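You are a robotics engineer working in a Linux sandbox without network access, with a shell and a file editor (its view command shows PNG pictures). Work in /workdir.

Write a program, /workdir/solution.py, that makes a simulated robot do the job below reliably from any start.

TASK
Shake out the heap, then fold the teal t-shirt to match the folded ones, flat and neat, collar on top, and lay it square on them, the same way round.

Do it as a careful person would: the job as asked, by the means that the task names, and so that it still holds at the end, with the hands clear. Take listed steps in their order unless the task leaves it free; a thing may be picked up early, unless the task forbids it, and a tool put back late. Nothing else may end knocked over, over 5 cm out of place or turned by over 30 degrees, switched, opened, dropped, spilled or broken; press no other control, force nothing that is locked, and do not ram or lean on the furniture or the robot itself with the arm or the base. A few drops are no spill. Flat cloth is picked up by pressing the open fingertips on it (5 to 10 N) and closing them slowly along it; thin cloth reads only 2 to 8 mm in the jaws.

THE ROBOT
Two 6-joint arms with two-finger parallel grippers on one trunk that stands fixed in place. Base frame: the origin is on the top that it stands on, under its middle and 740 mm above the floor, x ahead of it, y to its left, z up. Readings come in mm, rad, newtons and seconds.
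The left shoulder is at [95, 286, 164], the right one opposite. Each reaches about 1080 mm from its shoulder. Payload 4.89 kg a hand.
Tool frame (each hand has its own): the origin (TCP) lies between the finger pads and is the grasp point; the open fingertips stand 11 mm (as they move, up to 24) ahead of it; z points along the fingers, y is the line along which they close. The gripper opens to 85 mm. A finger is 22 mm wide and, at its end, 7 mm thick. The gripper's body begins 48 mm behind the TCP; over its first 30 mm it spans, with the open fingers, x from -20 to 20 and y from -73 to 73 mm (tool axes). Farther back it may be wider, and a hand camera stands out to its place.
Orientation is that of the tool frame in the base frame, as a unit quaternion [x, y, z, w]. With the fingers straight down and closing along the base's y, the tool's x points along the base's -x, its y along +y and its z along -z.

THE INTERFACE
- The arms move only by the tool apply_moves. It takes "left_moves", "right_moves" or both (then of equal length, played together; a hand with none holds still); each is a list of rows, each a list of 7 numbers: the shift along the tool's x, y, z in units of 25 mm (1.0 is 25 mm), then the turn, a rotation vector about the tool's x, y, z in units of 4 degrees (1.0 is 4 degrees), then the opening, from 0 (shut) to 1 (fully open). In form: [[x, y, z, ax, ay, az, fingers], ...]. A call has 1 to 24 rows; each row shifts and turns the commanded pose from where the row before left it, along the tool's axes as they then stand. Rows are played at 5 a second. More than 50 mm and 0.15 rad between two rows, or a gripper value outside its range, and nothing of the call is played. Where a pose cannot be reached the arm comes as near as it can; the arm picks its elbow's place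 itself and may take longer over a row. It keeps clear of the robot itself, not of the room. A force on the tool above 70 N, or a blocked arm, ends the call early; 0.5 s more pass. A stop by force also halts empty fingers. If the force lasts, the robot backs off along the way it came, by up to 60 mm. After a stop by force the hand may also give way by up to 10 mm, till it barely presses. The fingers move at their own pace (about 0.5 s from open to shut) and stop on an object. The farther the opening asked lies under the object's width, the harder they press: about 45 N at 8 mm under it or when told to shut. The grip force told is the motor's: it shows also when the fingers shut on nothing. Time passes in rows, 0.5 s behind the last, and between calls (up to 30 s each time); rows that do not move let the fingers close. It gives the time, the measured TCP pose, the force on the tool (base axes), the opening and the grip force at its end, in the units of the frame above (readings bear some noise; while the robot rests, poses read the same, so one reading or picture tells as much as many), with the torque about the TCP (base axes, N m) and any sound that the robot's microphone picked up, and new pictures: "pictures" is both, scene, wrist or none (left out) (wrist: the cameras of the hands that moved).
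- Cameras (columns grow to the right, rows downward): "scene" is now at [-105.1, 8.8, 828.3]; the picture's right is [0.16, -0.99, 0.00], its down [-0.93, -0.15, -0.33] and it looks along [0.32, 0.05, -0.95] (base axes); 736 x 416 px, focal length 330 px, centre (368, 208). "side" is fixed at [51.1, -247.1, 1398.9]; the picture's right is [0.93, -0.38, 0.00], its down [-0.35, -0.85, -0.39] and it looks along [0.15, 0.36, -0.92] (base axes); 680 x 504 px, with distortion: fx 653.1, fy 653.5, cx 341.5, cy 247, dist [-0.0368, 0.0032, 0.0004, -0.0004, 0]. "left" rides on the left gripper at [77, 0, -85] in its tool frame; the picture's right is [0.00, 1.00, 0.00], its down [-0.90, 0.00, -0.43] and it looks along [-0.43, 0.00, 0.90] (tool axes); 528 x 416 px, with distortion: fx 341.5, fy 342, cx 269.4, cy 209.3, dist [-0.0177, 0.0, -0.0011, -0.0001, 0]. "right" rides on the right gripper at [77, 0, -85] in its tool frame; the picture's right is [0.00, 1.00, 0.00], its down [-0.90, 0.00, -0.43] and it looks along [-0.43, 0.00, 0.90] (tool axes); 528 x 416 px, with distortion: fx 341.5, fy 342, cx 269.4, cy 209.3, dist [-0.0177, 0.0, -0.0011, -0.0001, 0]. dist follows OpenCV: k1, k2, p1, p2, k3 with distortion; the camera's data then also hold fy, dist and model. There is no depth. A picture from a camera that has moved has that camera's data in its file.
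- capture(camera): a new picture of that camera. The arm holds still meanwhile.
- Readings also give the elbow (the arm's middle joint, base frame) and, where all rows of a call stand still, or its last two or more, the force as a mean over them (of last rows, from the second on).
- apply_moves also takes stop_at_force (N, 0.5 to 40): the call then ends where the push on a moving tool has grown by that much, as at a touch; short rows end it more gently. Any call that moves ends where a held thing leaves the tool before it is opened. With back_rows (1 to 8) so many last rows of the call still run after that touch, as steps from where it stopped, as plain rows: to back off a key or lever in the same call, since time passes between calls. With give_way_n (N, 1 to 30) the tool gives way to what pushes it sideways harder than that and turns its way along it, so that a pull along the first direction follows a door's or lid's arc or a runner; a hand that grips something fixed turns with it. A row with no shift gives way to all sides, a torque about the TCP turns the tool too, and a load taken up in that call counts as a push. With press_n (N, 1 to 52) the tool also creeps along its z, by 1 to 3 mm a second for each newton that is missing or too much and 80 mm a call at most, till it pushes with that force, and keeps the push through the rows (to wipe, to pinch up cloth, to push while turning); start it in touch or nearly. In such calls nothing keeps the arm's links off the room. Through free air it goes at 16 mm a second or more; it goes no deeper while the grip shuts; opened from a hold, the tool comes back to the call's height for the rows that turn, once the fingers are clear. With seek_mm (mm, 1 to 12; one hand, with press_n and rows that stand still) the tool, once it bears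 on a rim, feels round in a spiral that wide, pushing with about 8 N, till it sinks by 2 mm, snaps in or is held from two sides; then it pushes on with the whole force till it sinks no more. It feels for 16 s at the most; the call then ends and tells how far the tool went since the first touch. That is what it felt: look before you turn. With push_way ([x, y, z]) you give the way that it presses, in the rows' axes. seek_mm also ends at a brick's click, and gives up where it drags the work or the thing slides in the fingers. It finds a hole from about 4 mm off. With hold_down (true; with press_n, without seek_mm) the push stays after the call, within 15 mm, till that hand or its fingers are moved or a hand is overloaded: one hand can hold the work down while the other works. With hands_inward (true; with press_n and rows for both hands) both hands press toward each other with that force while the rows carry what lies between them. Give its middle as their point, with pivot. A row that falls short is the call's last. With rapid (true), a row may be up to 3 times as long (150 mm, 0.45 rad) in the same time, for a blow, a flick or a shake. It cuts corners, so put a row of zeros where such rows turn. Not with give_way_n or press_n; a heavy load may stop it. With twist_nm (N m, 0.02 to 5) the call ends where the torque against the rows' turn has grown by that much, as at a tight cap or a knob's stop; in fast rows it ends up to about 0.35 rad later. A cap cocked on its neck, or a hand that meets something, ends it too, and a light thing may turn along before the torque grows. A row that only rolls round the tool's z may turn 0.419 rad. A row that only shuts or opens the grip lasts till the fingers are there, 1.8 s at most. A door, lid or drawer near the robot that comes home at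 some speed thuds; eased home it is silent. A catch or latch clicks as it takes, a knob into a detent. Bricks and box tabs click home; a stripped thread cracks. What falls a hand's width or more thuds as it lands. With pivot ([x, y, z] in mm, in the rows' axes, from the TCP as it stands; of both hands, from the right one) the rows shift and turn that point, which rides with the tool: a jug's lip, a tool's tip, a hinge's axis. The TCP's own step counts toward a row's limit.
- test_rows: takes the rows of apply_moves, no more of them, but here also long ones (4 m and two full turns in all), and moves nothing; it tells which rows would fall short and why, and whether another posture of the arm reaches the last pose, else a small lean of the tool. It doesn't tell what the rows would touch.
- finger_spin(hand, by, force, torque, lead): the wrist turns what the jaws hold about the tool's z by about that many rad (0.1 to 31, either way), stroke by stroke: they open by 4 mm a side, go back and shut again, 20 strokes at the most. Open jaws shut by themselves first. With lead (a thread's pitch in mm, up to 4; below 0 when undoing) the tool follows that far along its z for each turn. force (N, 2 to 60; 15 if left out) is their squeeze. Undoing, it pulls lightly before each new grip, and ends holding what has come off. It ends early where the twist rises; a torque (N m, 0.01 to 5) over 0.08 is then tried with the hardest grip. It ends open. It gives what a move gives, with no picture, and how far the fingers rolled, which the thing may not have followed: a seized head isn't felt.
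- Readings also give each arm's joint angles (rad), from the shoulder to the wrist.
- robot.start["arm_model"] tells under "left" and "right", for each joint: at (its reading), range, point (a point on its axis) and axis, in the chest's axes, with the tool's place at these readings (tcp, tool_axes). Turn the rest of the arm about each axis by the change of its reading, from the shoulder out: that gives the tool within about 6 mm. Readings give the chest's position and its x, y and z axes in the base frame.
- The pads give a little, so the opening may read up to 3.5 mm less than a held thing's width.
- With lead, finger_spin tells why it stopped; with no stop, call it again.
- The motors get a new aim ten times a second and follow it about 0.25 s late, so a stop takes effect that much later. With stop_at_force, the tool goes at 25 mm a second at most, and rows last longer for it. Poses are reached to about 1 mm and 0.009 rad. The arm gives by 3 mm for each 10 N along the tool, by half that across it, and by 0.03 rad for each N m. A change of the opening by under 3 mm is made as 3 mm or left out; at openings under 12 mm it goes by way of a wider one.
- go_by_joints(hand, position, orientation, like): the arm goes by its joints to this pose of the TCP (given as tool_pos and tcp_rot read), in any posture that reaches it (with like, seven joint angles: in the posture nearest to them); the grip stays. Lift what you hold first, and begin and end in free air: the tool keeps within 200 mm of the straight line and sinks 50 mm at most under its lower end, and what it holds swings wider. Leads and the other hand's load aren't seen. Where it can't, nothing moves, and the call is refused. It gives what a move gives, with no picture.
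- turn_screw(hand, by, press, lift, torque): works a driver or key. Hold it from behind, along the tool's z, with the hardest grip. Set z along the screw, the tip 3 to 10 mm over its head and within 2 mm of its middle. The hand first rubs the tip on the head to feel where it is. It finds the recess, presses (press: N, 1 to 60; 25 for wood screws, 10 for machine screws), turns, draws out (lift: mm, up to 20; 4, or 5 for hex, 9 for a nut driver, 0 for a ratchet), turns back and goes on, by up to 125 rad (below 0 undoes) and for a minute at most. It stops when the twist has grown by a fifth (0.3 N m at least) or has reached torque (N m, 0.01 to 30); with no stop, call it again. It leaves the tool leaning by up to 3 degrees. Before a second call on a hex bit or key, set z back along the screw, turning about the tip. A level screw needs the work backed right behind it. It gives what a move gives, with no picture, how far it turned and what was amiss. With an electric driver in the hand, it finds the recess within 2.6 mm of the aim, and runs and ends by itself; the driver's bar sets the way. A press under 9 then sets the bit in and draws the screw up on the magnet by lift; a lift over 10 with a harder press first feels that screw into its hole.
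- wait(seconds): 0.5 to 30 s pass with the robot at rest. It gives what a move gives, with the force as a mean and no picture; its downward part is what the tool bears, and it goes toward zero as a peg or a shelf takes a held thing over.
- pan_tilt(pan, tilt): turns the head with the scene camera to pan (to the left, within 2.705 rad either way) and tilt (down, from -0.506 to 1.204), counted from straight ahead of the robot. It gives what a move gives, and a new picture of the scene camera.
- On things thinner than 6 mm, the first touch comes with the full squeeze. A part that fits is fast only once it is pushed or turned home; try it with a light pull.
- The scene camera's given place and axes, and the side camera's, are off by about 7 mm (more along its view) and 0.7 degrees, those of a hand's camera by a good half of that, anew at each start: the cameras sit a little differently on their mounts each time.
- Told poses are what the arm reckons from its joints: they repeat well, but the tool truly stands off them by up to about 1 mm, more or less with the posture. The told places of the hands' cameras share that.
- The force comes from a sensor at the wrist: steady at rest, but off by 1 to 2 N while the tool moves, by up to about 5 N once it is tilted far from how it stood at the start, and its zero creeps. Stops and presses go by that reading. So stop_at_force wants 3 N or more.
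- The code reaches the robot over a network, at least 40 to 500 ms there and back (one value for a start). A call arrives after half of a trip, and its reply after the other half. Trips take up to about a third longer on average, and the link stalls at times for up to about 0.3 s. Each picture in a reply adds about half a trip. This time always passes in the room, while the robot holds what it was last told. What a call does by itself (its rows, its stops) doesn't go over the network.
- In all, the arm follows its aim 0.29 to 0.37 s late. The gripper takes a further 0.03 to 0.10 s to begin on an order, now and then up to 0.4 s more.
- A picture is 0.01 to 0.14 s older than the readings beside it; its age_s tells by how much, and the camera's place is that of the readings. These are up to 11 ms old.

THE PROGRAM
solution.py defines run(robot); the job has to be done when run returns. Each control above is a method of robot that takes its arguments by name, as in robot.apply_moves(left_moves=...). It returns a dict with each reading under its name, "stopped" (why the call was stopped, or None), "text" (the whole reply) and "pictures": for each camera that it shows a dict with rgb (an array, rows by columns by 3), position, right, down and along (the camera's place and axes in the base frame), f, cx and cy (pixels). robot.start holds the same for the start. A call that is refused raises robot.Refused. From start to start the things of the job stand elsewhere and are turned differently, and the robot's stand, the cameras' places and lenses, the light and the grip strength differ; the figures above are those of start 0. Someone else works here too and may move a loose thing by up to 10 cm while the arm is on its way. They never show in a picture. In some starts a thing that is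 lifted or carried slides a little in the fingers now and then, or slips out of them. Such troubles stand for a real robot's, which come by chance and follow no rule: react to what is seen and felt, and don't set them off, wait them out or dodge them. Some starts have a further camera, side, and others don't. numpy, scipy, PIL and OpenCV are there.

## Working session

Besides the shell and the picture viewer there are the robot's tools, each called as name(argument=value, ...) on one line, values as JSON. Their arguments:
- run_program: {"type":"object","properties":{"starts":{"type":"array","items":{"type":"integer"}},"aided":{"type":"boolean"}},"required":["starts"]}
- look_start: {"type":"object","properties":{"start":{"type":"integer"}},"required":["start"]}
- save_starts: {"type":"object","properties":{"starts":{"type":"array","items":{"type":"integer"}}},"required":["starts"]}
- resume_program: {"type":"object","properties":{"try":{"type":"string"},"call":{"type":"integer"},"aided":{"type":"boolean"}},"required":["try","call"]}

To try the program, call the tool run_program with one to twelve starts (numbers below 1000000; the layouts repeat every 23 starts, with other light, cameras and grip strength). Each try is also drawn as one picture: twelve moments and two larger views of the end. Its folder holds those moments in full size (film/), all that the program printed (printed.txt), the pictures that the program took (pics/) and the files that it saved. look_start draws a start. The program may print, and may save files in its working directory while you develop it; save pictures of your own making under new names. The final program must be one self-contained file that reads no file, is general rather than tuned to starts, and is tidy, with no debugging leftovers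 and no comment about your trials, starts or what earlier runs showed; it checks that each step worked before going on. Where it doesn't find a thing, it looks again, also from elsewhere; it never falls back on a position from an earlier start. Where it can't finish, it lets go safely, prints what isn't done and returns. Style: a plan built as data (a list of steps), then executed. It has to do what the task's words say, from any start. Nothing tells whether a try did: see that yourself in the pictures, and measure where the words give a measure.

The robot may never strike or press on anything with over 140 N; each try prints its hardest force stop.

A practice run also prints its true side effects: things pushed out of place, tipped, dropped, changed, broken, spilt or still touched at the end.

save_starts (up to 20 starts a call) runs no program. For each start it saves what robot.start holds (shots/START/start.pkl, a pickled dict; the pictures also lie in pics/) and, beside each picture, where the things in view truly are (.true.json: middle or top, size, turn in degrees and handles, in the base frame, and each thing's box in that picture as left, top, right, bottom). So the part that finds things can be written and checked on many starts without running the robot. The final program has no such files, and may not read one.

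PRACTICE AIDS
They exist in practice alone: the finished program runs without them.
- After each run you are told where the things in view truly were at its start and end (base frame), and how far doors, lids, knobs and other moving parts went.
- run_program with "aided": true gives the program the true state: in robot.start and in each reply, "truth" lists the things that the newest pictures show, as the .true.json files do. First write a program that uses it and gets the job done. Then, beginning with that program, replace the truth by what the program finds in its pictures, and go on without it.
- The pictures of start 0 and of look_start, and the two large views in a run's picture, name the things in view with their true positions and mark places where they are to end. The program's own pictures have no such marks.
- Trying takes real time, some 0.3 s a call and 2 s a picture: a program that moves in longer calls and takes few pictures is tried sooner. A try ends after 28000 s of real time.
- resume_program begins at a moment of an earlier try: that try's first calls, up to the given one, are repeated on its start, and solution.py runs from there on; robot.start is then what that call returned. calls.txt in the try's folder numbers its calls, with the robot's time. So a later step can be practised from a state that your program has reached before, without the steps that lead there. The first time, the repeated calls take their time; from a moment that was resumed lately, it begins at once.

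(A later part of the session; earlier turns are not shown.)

View /workdir/dev/a.png

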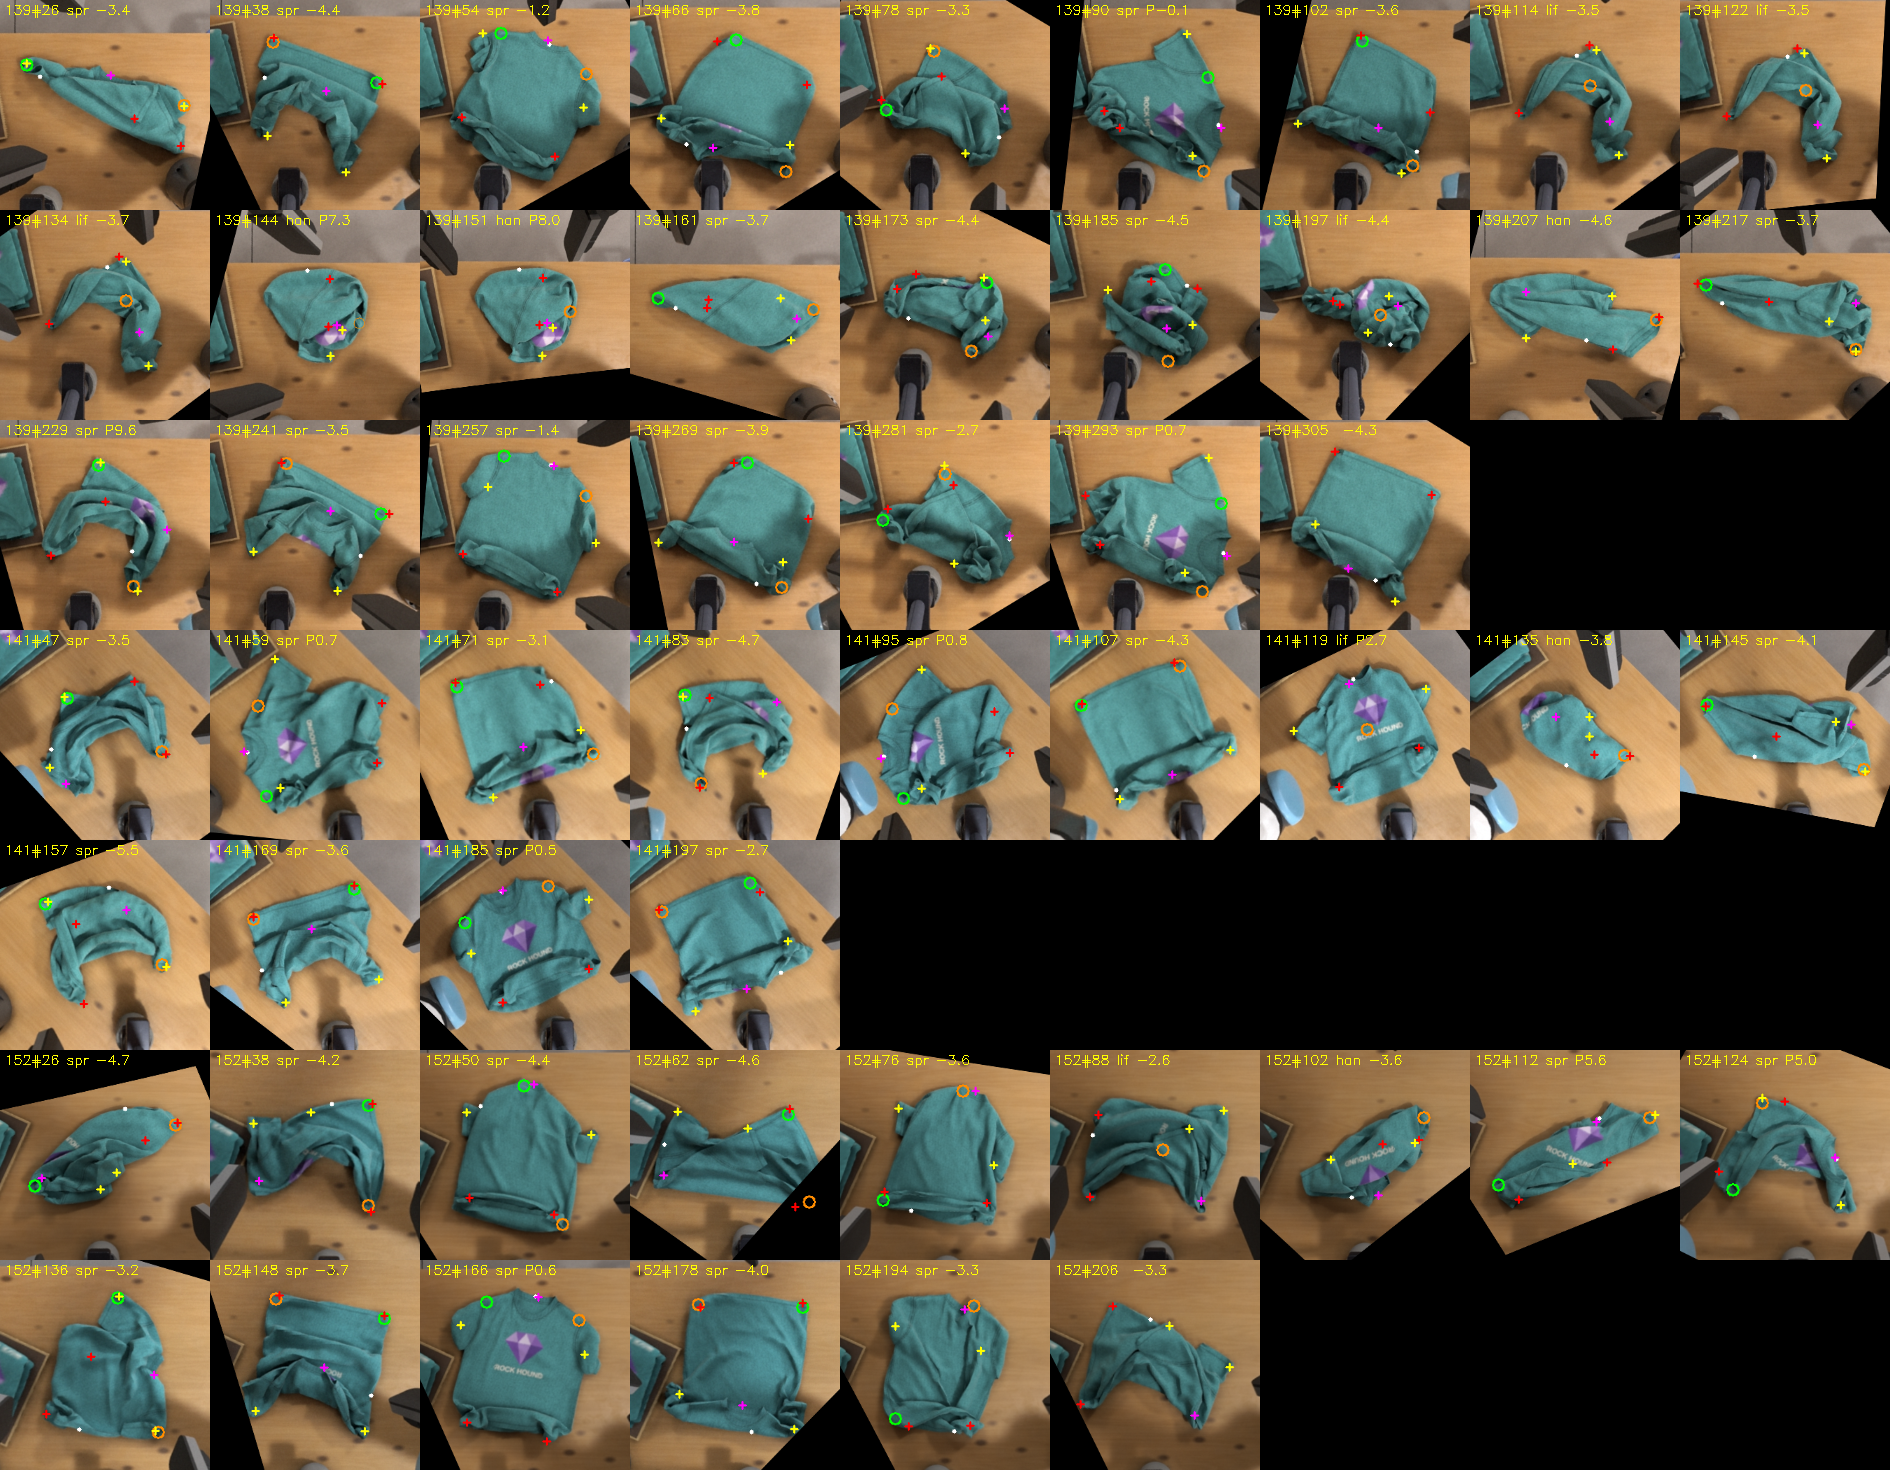

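```bash
cd /workdir; show(){ awk -v a="#$2 " -v b="#$3 " 'index($0,a)==1{p=1} index($0,b)==1{p=0} p' runs/023_start$1/log.txt | cut -c1-230; echo; }; grep -E "choose_" runs/023_start139/log.txt; show 139 54 58; show 139 66 68; show 139 102 104; show 139 257 259; show 139 269 271;  grep -E "choose_" runs/023_start141/log.txt; show 141 71 73; show 141 107 109; show 141 197 212; show 152 178 194
```

```text
     choose_lane (array([198., -80.]), -25)
     choose_bed (array([ 240., -206.]), -30)
     choose_trail (array([ 324., -182.]), 75)
#54 t=160.6 real=1161 cpu=37 right look<see<spread_out
     truth [[56.0, -178.0, 17.0], [167.0, 88.0, 18.0], [409.0, 29.0, 14.0], [195.0, -259.0, 1.0]] neck [389.0, -158.0, 2.0] open 0.68 top 49.0
     find_neck [ 378. -160.] misfit 0.2 expected [ 376. -163.] area 124
     plan_lift ([[406.0, -23.0], [291.0, -268.0]], None)
     plan_lift ([[404.0, -42.0], [306.0, -255.0]], None)
     find_hem [275.  68.] misfit 11.1 half 154
     find_neck [ 378. -160.] misfit 0.2 expected [ 376. -163.] area 124
     plan_lift ([[291.0, -268.0], [406.0, -23.0]], None)
     plan_lift ([[306.0, -255.0], [404.0, -42.0]], None)
     find_neck [ 378. -160.] misfit 0.2 expected [ 376. -163.] area 124
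     plan_lift ([[406.0, -23.0], [291.0, -268.0]], (None, True))
#55 t=168.4 real=1173 cpu=42  travel<approach<pinch<take<spread_once<spread_out | l [408, -23, 42] F[-0.4, 1.1, 0.0] w42.0 | r [290, -270, 44] F[0.3, 0.3, 0.0] w42.0
#56 t=169.4 real=1178 cpu=42  approach<pinch<take<spread_once<spread_out | l [406, -23, 3] F[-0.3, 0.6, 0.5] w42.0 | r [290, -268, 4] F[0.8, 0.4, 0.3] w42.0
#57 t=177.3 real=1263 cpu=43  squeeze<pinch<take<spread_once<spread_out | l [407, -23, 4] F[-1.3, 0.9, 5.7] w3.2 | r [291, -267, 4] F[-0.2, 0.1, 3.0] w3.2

#66 t=196.5 real=1430 cpu=43 right look<see<spread_out
     truth [[255.0, -272.0, 2.0], [381.0, -15.0, 10.0], [159.0, 143.0, 1.0], [85.0, -224.0, 4.0]] neck [77.0, -3.0, 25.0] open 0.63 top 60.0
     find_neck [86. 71.] misfit 3.8 expected False area 114
     find_hem [ 347. -182.] misfit 7.9 half 146
     find_neck [86. 71.] misfit 3.8 expected False area 114
     find_neck [86. 71.] misfit 3.8 expected False area 114
     plan_lift ([[385.0, -69.0], [8.0, -213.0]], (None, True))
#67 t=200.3 real=1435 cpu=44  travel<approach<pinch<take<spread_once<spread_out | l [388, -69, 41] F[-0.4, 0.4, -0.3] w42.0 | r [7, -215, 47] F[0.4, 0.3, 0.3] w42.0

#102 t=296.2 real=2431 cpu=47 right look<see<spread_out
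     truth [[419.0, -17.0, 18.0], [199.0, -214.0, 2.0], [26.0, -131.0, 32.0], [169.0, 163.0, 8.0]] neck [155.0, -66.0, 17.0] open 0.51 top 63.0
     find_neck [  89. -176.] misfit 3.6 expected False area 90
     find_hem [ 158. -207.] misfit 8.3 half 146
     find_neck [  89. -176.] misfit 3.6 expected False area 90
     find_neck [  89. -176.] misfit 3.6 expected False area 90
     plan_lift ([[406.0, -18.0], [46.0, -168.0]], (None, True))
#103 t=300.4 real=2447 cpu=47  travel<approach<pinch<take<spread_once<spread_out | l [406, -17, 42] F[0.1, 0.4, -0.1] w42.0 | r [46, -168, 44] F[0.6, 0.1, 0.2] w42.3

#257 t=684.9 real=5411 cpu=56 right look<see<spread_out
     truth [[51.0, -174.0, 30.0], [161.0, 97.0, 27.0], [352.0, 25.0, 1.0], [191.0, -284.0, 1.0]] neck [412.0, -163.0, 3.0] open 0.68 top 45.0
     find_neck [ 414. -157.] misfit 0.3 expected [ 406. -177.] area 123
     plan_lift ([[440.0, -21.0], [326.0, -256.0]], None)
     plan_lift ([[440.0, -41.0], [342.0, -248.0]], None)
     find_hem [ 85. -19.] misfit 12.5 half 162
     find_neck [ 414. -157.] misfit 0.3 expected [ 406. -177.] area 123
     plan_lift ([[326.0, -256.0], [440.0, -21.0]], None)
     plan_lift ([[342.0, -248.0], [440.0, -41.0]], None)
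     find_neck [ 414. -157.] misfit 0.3 expected [ 406. -177.] area 123
     plan_lift ([[440.0, -21.0], [326.0, -256.0]], (None, True))
#258 t=692.9 real=5423 cpu=62  travel<approach<pinch<take<spread_once<spread_out | l [441, -21, 41] F[0.0, 0.1, -0.4] w42.3 | r [325, -258, 44] F[0.6, -0.8, 0.4] w42.3

#269 t=720.1 real=5587 cpu=62 right look<see<spread_out
     truth [[212.0, -280.0, 1.0], [371.0, -67.0, 8.0], [143.0, 147.0, 10.0], [89.0, -207.0, 19.0]] neck [146.0, -69.0, 6.0] open 0.57 top 53.0
     find_neck [  26. -131.] misfit 3.9 expected False area 102
     find_hem [ 131. -268.] misfit 9.1 half 146
     find_neck [  26. -131.] misfit 3.9 expected False area 102
     find_neck [  26. -131.] misfit 3.9 expected False area 102
     plan_lift ([[374.0, -106.0], [15.0, -206.0]], (None, True))
#270 t=724.3 real=5595 cpu=63  travel<approach<pinch<take<spread_once<spread_out | l [373, -105, 42] F[-0.3, -0.3, 0.2] w42.3 | r [16, -204, 44] F[0.4, -0.3, 0.5] w41.5

     choose_lane (array([234.,  70.]), 20)
     choose_bed (array([294.,  76.]), -55)
     choose_trail (array([180.,  -8.]), 85)
     choose_lane (array([234.,  70.]), 20)
     choose_bed (array([294.,  64.]), -55)
     choose_trail (array([264.,  22.]), 75)
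#71 t=245.7 real=1640 cpu=73 left look<see<spread_out
     truth [[373.0, 243.0, 5.0], [366.0, 2.0, 2.0], [235.0, -114.0, 5.0], [43.0, 135.0, 1.0]] neck [188.0, 50.0, 8.0] open 0.59 top 51.0
     find_neck [375. -31.] misfit 3.1 expected False area 106
     find_hem [406. 122.] misfit 9.5 half 146
     find_neck [375. -31.] misfit 3.1 expected False area 106
     find_neck [375. -31.] misfit 3.1 expected False area 106
     plan_lift ([[358.0, 241.0], [167.0, -152.0]], (None, True))
#72 t=250.6 real=1648 cpu=73  travel<approach<pinch<take<spread_once<spread_out | l [358, 242, 43] F[0.3, 0.4, 0.4] w42.2 | r [168, -152, 42] F[-0.3, 0.4, 0.2] w41.5

#107 t=362.1 real=2659 cpu=76 left look<see<spread_out
     truth [[327.0, 289.0, 7.0], [446.0, 24.0, 5.0], [195.0, -137.0, 6.0], [56.0, 181.0, 14.0]] neck [126.0, 30.0, 12.0] open 0.62 top 64.0
     find_neck [ 83. 189.] misfit 4.3 expected False area 111
     find_hem [405. 159.] misfit 4.9 half 162
     plan_lift ([[323.0, 291.0], [436.0, 6.0]], (None, True))
#108 t=366.3 real=2663 cpu=77  travel<approach<pinch<take<spread_once<spread_out | l [324, 292, 44] F[0.5, -0.6, 1.0] w41.5 | r [434, 5, 43] F[-0.8, 0.4, -0.4] w42.2

#197 t=625.0 real=4543 cpu=82 right look<see<spread_out
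     truth [[338.0, 273.0, 9.0], [387.0, -16.0, 3.0], [247.0, -96.0, 12.0], [48.0, 169.0, 11.0]] neck [113.0, 22.0, 18.0] open 0.57 top 59.0
     find_neck [158. -75.] misfit 2.7 expected False area 99
     find_hem [399. 145.] misfit 6.1 half 146
     plan_lift ([[414.0, 13.0], [332.0, 261.0]], (['right'], True))
#198 t=628.5 real=4547 cpu=82  travel<approach<pinch<take<spread_once<spread_out | l [229, 770, 307] F[1.3, -0.2, 0.1] w85.3 | r [330, 261, 46] F[-1.4, 0.0, -0.5] w42.2
#199 t=629.7 real=4552 cpu=82  approach<pinch<take<spread_once<spread_out | r [332, 262, 7] F[-1.3, 0.4, -0.1] w42.2
#200 t=637.1 real=4606 cpu=82  squeeze<pinch<take<spread_once<spread_out | r [331, 263, 9] F[-2.8, -1.2, 7.7] w4.1
#201 t=641.0 real=4630 cpu=82  take<spread_once<spread_out | r [255, -49, 125] F[-0.9, 0.6, -1.5] w3.7
#202 t=644.7 real=4652 cpu=82  travel<approach<pinch<take<spread_once<spread_out | l [416, 13, 41] F[1.2, 0.4, 0.3] w42.5
#203 t=646.0 real=4659 cpu=82  approach<pinch<take<spread_once<spread_out | l [414, 13, 6] F[0.3, 1.2, 9.6] w42.8
#204 t=654.0 real=4722 cpu=82  squeeze<pinch<take<spread_once<spread_out | l [414, 13, 8] F[-0.7, -0.3, 7.1] w5.1
#205 t=659.3 real=4759 cpu=82  hang<spread_once<spread_out | l [313, 230, 518] F[1.6, -1.8, -0.7] w3.1 | r [398, -1, 520] F[-1.9, 1.5, -1.4] w3.7
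#206 t=660.9 real=4770 cpu=82  hang<spread_once<spread_out | l [310, 238, 517] F[0.4, -0.1, -0.8] w3.1 | r [401, -9, 521] F[-0.9, -0.2, -1.3] w0.0 STOP stopped in row 2 (left hand): the force on the tool changed by as much
!! spread it out: the cloth is not in the fingers
#207 t=664.6 real=4798 cpu=82  let_go | l [178, 49, 71] F[1.3, -0.4, 0.5] w3.1
#208 t=666.2 real=4807 cpu=82  grip<let_go | l [179, 50, 70] F[0.8, -0.6, 0.6] w43.2 | r [402, -9, 521] F[-1.1, 0.1, -1.0] w42.5
#209 t=667.6 real=4814 cpu=82  shift<let_go | l [179, 49, 150] F[0.9, 0.0, -0.6] w43.2 | r [401, -9, 526] F[-1.4, 0.4, -1.1] w42.5
#210 t=668.8 real=4816 cpu=82  grip<let_go | l [179, 49, 150] F[0.7, 0.1, -0.3] w43.2 | r [401, -9, 526] F[-1.4, 0.1, -1.1] w42.5
#211 t=670.1 real=4817 cpu=82  shift<let_go | l [179, 49, 155] F[0.4, -0.4, -0.4] w43.2 | r [401, -9, 531] F[-0.7, 0.2, -1.4] w42.5

#178 t=519.1 real=4023 cpu=31 left look<see<spread_out
     truth [[499.0, 140.0, 4.0], [512.0, -151.0, 3.0], [151.0, -128.0, 1.0], [251.0, 201.0, 26.0]] neck [219.0, 21.0, 9.0] open 0.72 top 48.0
     find_neck [144.  -6.] misfit 4.0 expected False area 132
     find_hem [534.  -5.] misfit 5.6 half 162
     plan_lift ([[500.0, -152.0], [508.0, 146.0]], (['left'], True))
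#179 t=522.4 real=4027 cpu=32  travel<approach<pinch<take<spread_once<spread_out | l [498, -153, 43] F[-0.1, 0.2, -0.2] w42.0 | r [229, -769, 308] F[0.3, 0.2, 0.1] w84.7
#180 t=523.6 real=4031 cpu=32  approach<pinch<take<spread_once<spread_out | l [500, -152, 3] F[0.2, 0.2, 2.0] w42.0
#181 t=531.4 real=4096 cpu=32  squeeze<pinch<take<spread_once<spread_out | l [501, -153, 5] F[-2.1, 1.0, 6.7] w3.1
#182 t=535.1 real=4127 cpu=32  take<spread_once<spread_out | l [337, 161, 126] F[0.5, 0.6, -0.3] w3.1
#183 t=539.1 real=4155 cpu=32  travel<approach<pinch<take<spread_once<spread_out | r [507, 147, 42] F[0.6, -0.1, 0.4] w42.0
#184 t=540.3 real=4165 cpu=32  approach<pinch<take<spread_once<spread_out | r [508, 146, 4] F[-0.5, -0.2, 3.0] w42.0
#185 t=543.6 real=4212 cpu=32  squeeze<pinch<take<spread_once<spread_out | r [509, 146, 5] F[-1.5, -0.4, 7.5] w5.9
#186 t=548.2 real=4273 cpu=32  hang<spread_once<spread_out | l [508, 118, 520] F[-1.3, -11.2, -0.9] w3.1 | r [458, -154, 519] F[2.2, 11.5, 0.4] w4.5
#187 t=549.7 real=4287 cpu=32  hang<spread_once<spread_out | l [508, 118, 520] F[-1.3, -10.8, -1.5] w3.1 | r [458, -155, 520] F[2.3, 10.8, 0.0] w4.5 STOP stopped in row 2 (right hand): the force on the tool changed by as muc
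#188 t=553.3 real=4331 cpu=32  shake<hang<spread_once<spread_out | l [506, 110, 520] F[-0.7, -5.2, -0.2] w3.1 | r [460, -147, 519] F[1.5, 5.5, -0.3] w4.5
     hang 139
#189 t=555.6 real=4365 cpu=32  lay<spread_once<spread_out | l [613, 92, 520] F[-0.9, -5.4, -0.9] w3.1 | r [567, -167, 520] F[1.3, 5.8, -0.2] w4.5
#190 t=559.4 real=4411 cpu=32  put<lay<spread_once<spread_out | l [219, 158, 21] F[-0.6, -5.9, 0.0] w3.1 | r [174, -101, 20] F[1.6, 5.1, 1.5] w4.5
#191 t=561.2 real=4433 cpu=32  grip<put<lay<spread_once<spread_out | l [219, 158, 21] F[-0.3, -0.4, 0.3] w34.3 | r [175, -101, 20] F[0.4, 0.3, 0.2] w34.3
#192 t=563.5 real=4446 cpu=32  put<lay<spread_once<spread_out | l [194, 164, 84] F[0.3, 0.5, -0.5] w34.3 | r [148, -93, 83] F[0.7, 0.4, -0.1] w34.3
     spread_once hung hem 139 toil 12
#193 t=565.9 real=4448 cpu=32  travel<look<see<spread_out | l [500, 470, 278] F[0.1, 0.0, -0.1] w85.0 | r [358, -25, 487] F[-0.2, 0.1, 0.0] w85.0
```

```bash
cd /workdir; export OMP_NUM_THREADS=1; SKIP=2 python3 dev/v3.py 9 0.7 023_start140 023_start144 023_start145 
```

```text
(no output)
```

View /workdir/dev/a.png

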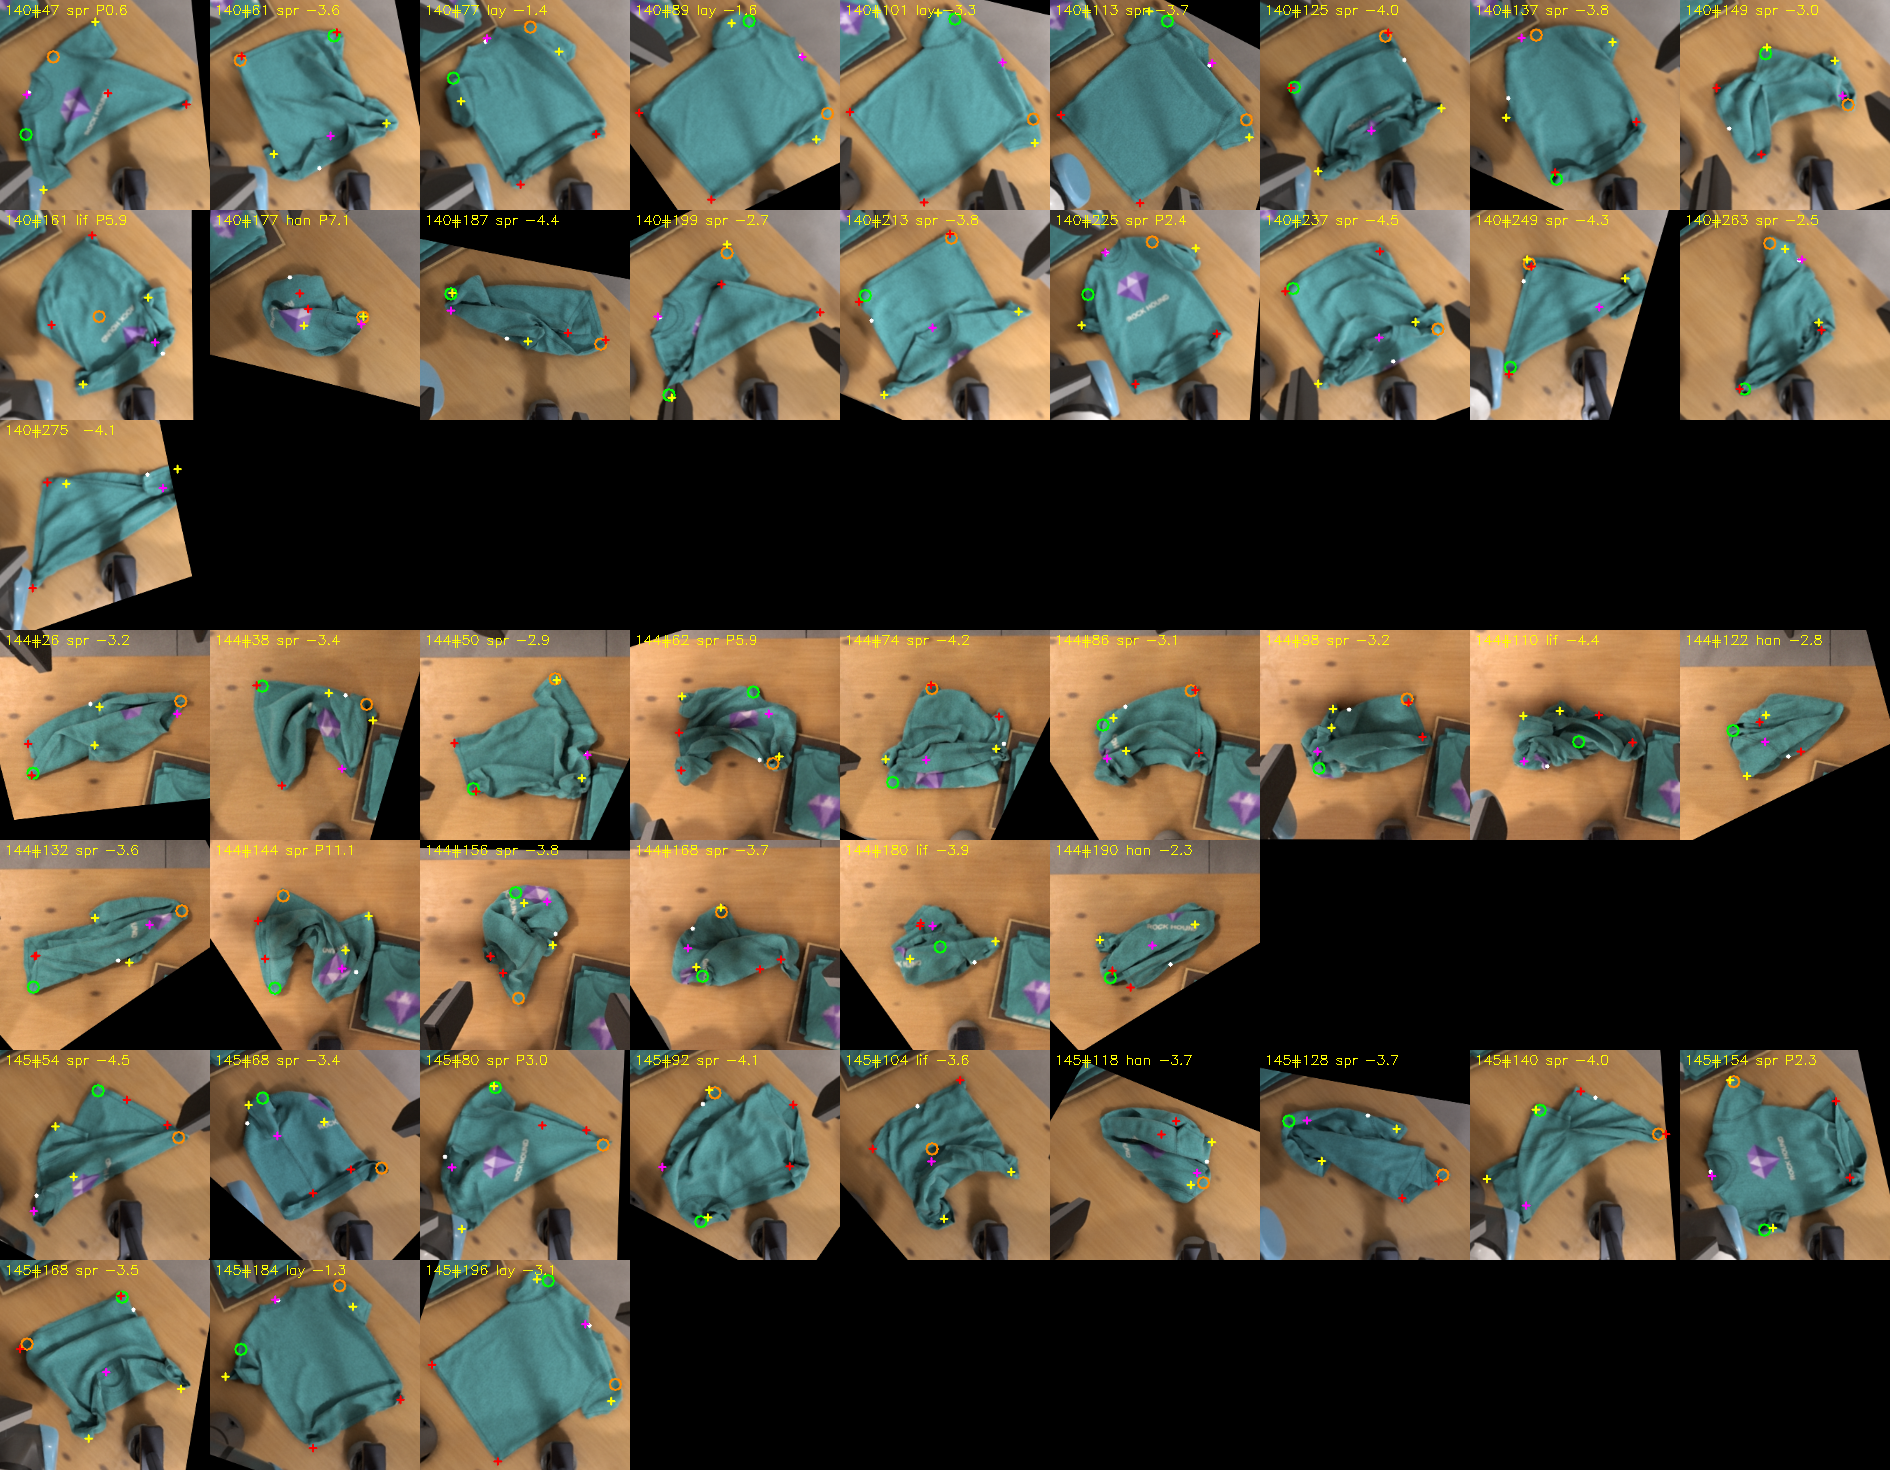

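```bash
cd /workdir; export OMP_NUM_THREADS=1; SKIP=2 python3 dev/v3.py 9 0.7 023_start143 023_start147 023_start153 023_start148
```

```text
(no output)
```

View /workdir/dev/a.png

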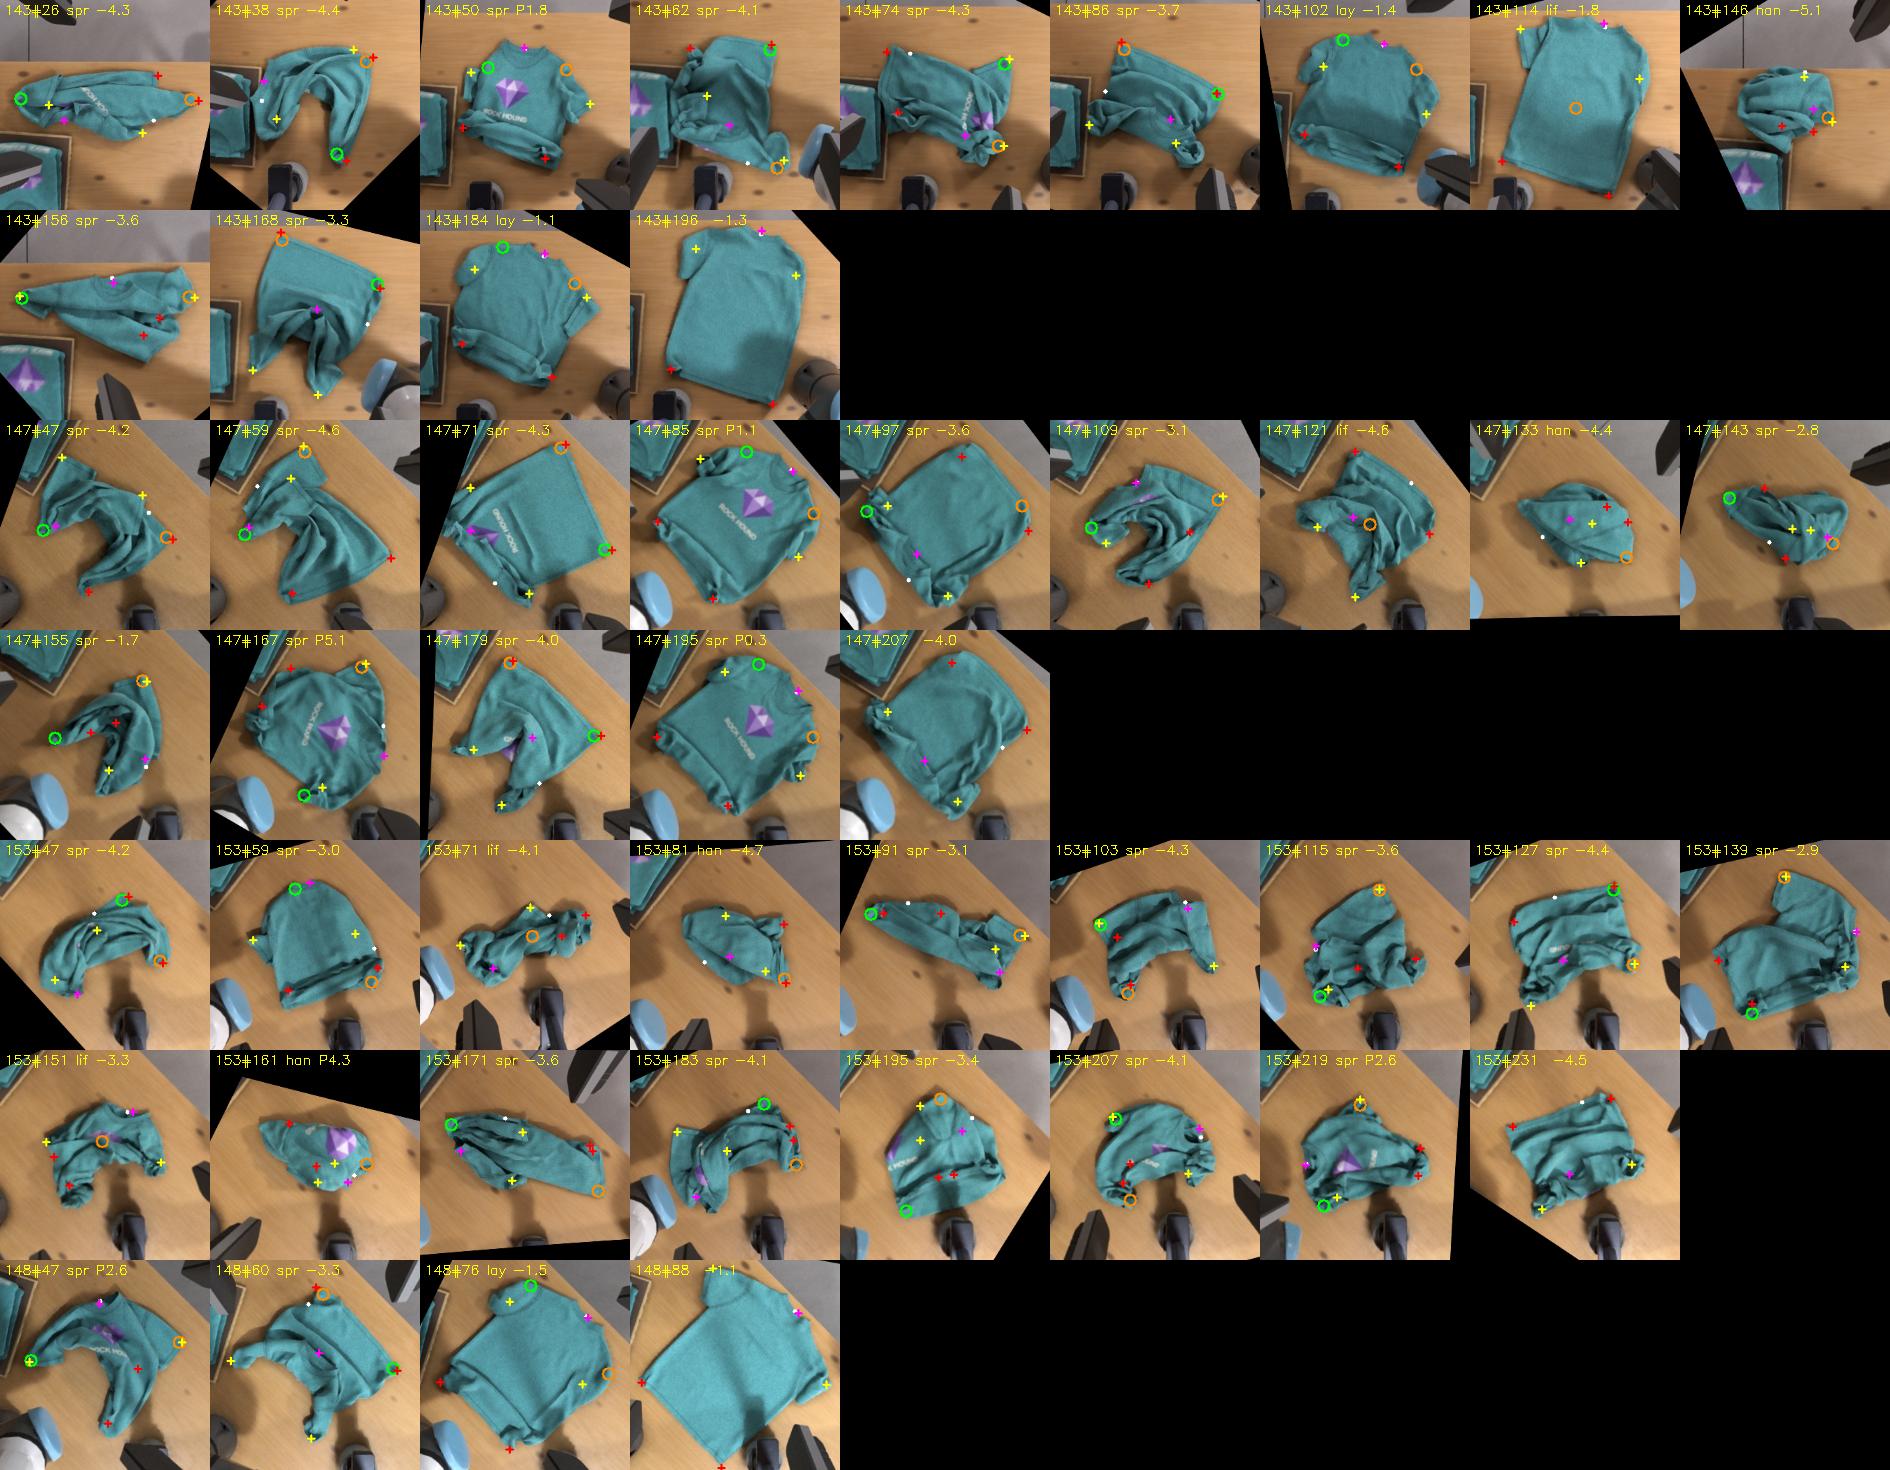

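```bash
cd /workdir; export OMP_NUM_THREADS=1; SKIP=2 python3 dev/v3.py 9 0.7 023_start155 023_start160; cp dev/a.png dev/b.png; ROW=1 HALF=290 python3 dev/v2.py 7 0.9 'see<(check_flat|fold|stack)|neatness' 023_start143 023_start148 023_start160
```

```text
(no output)
```

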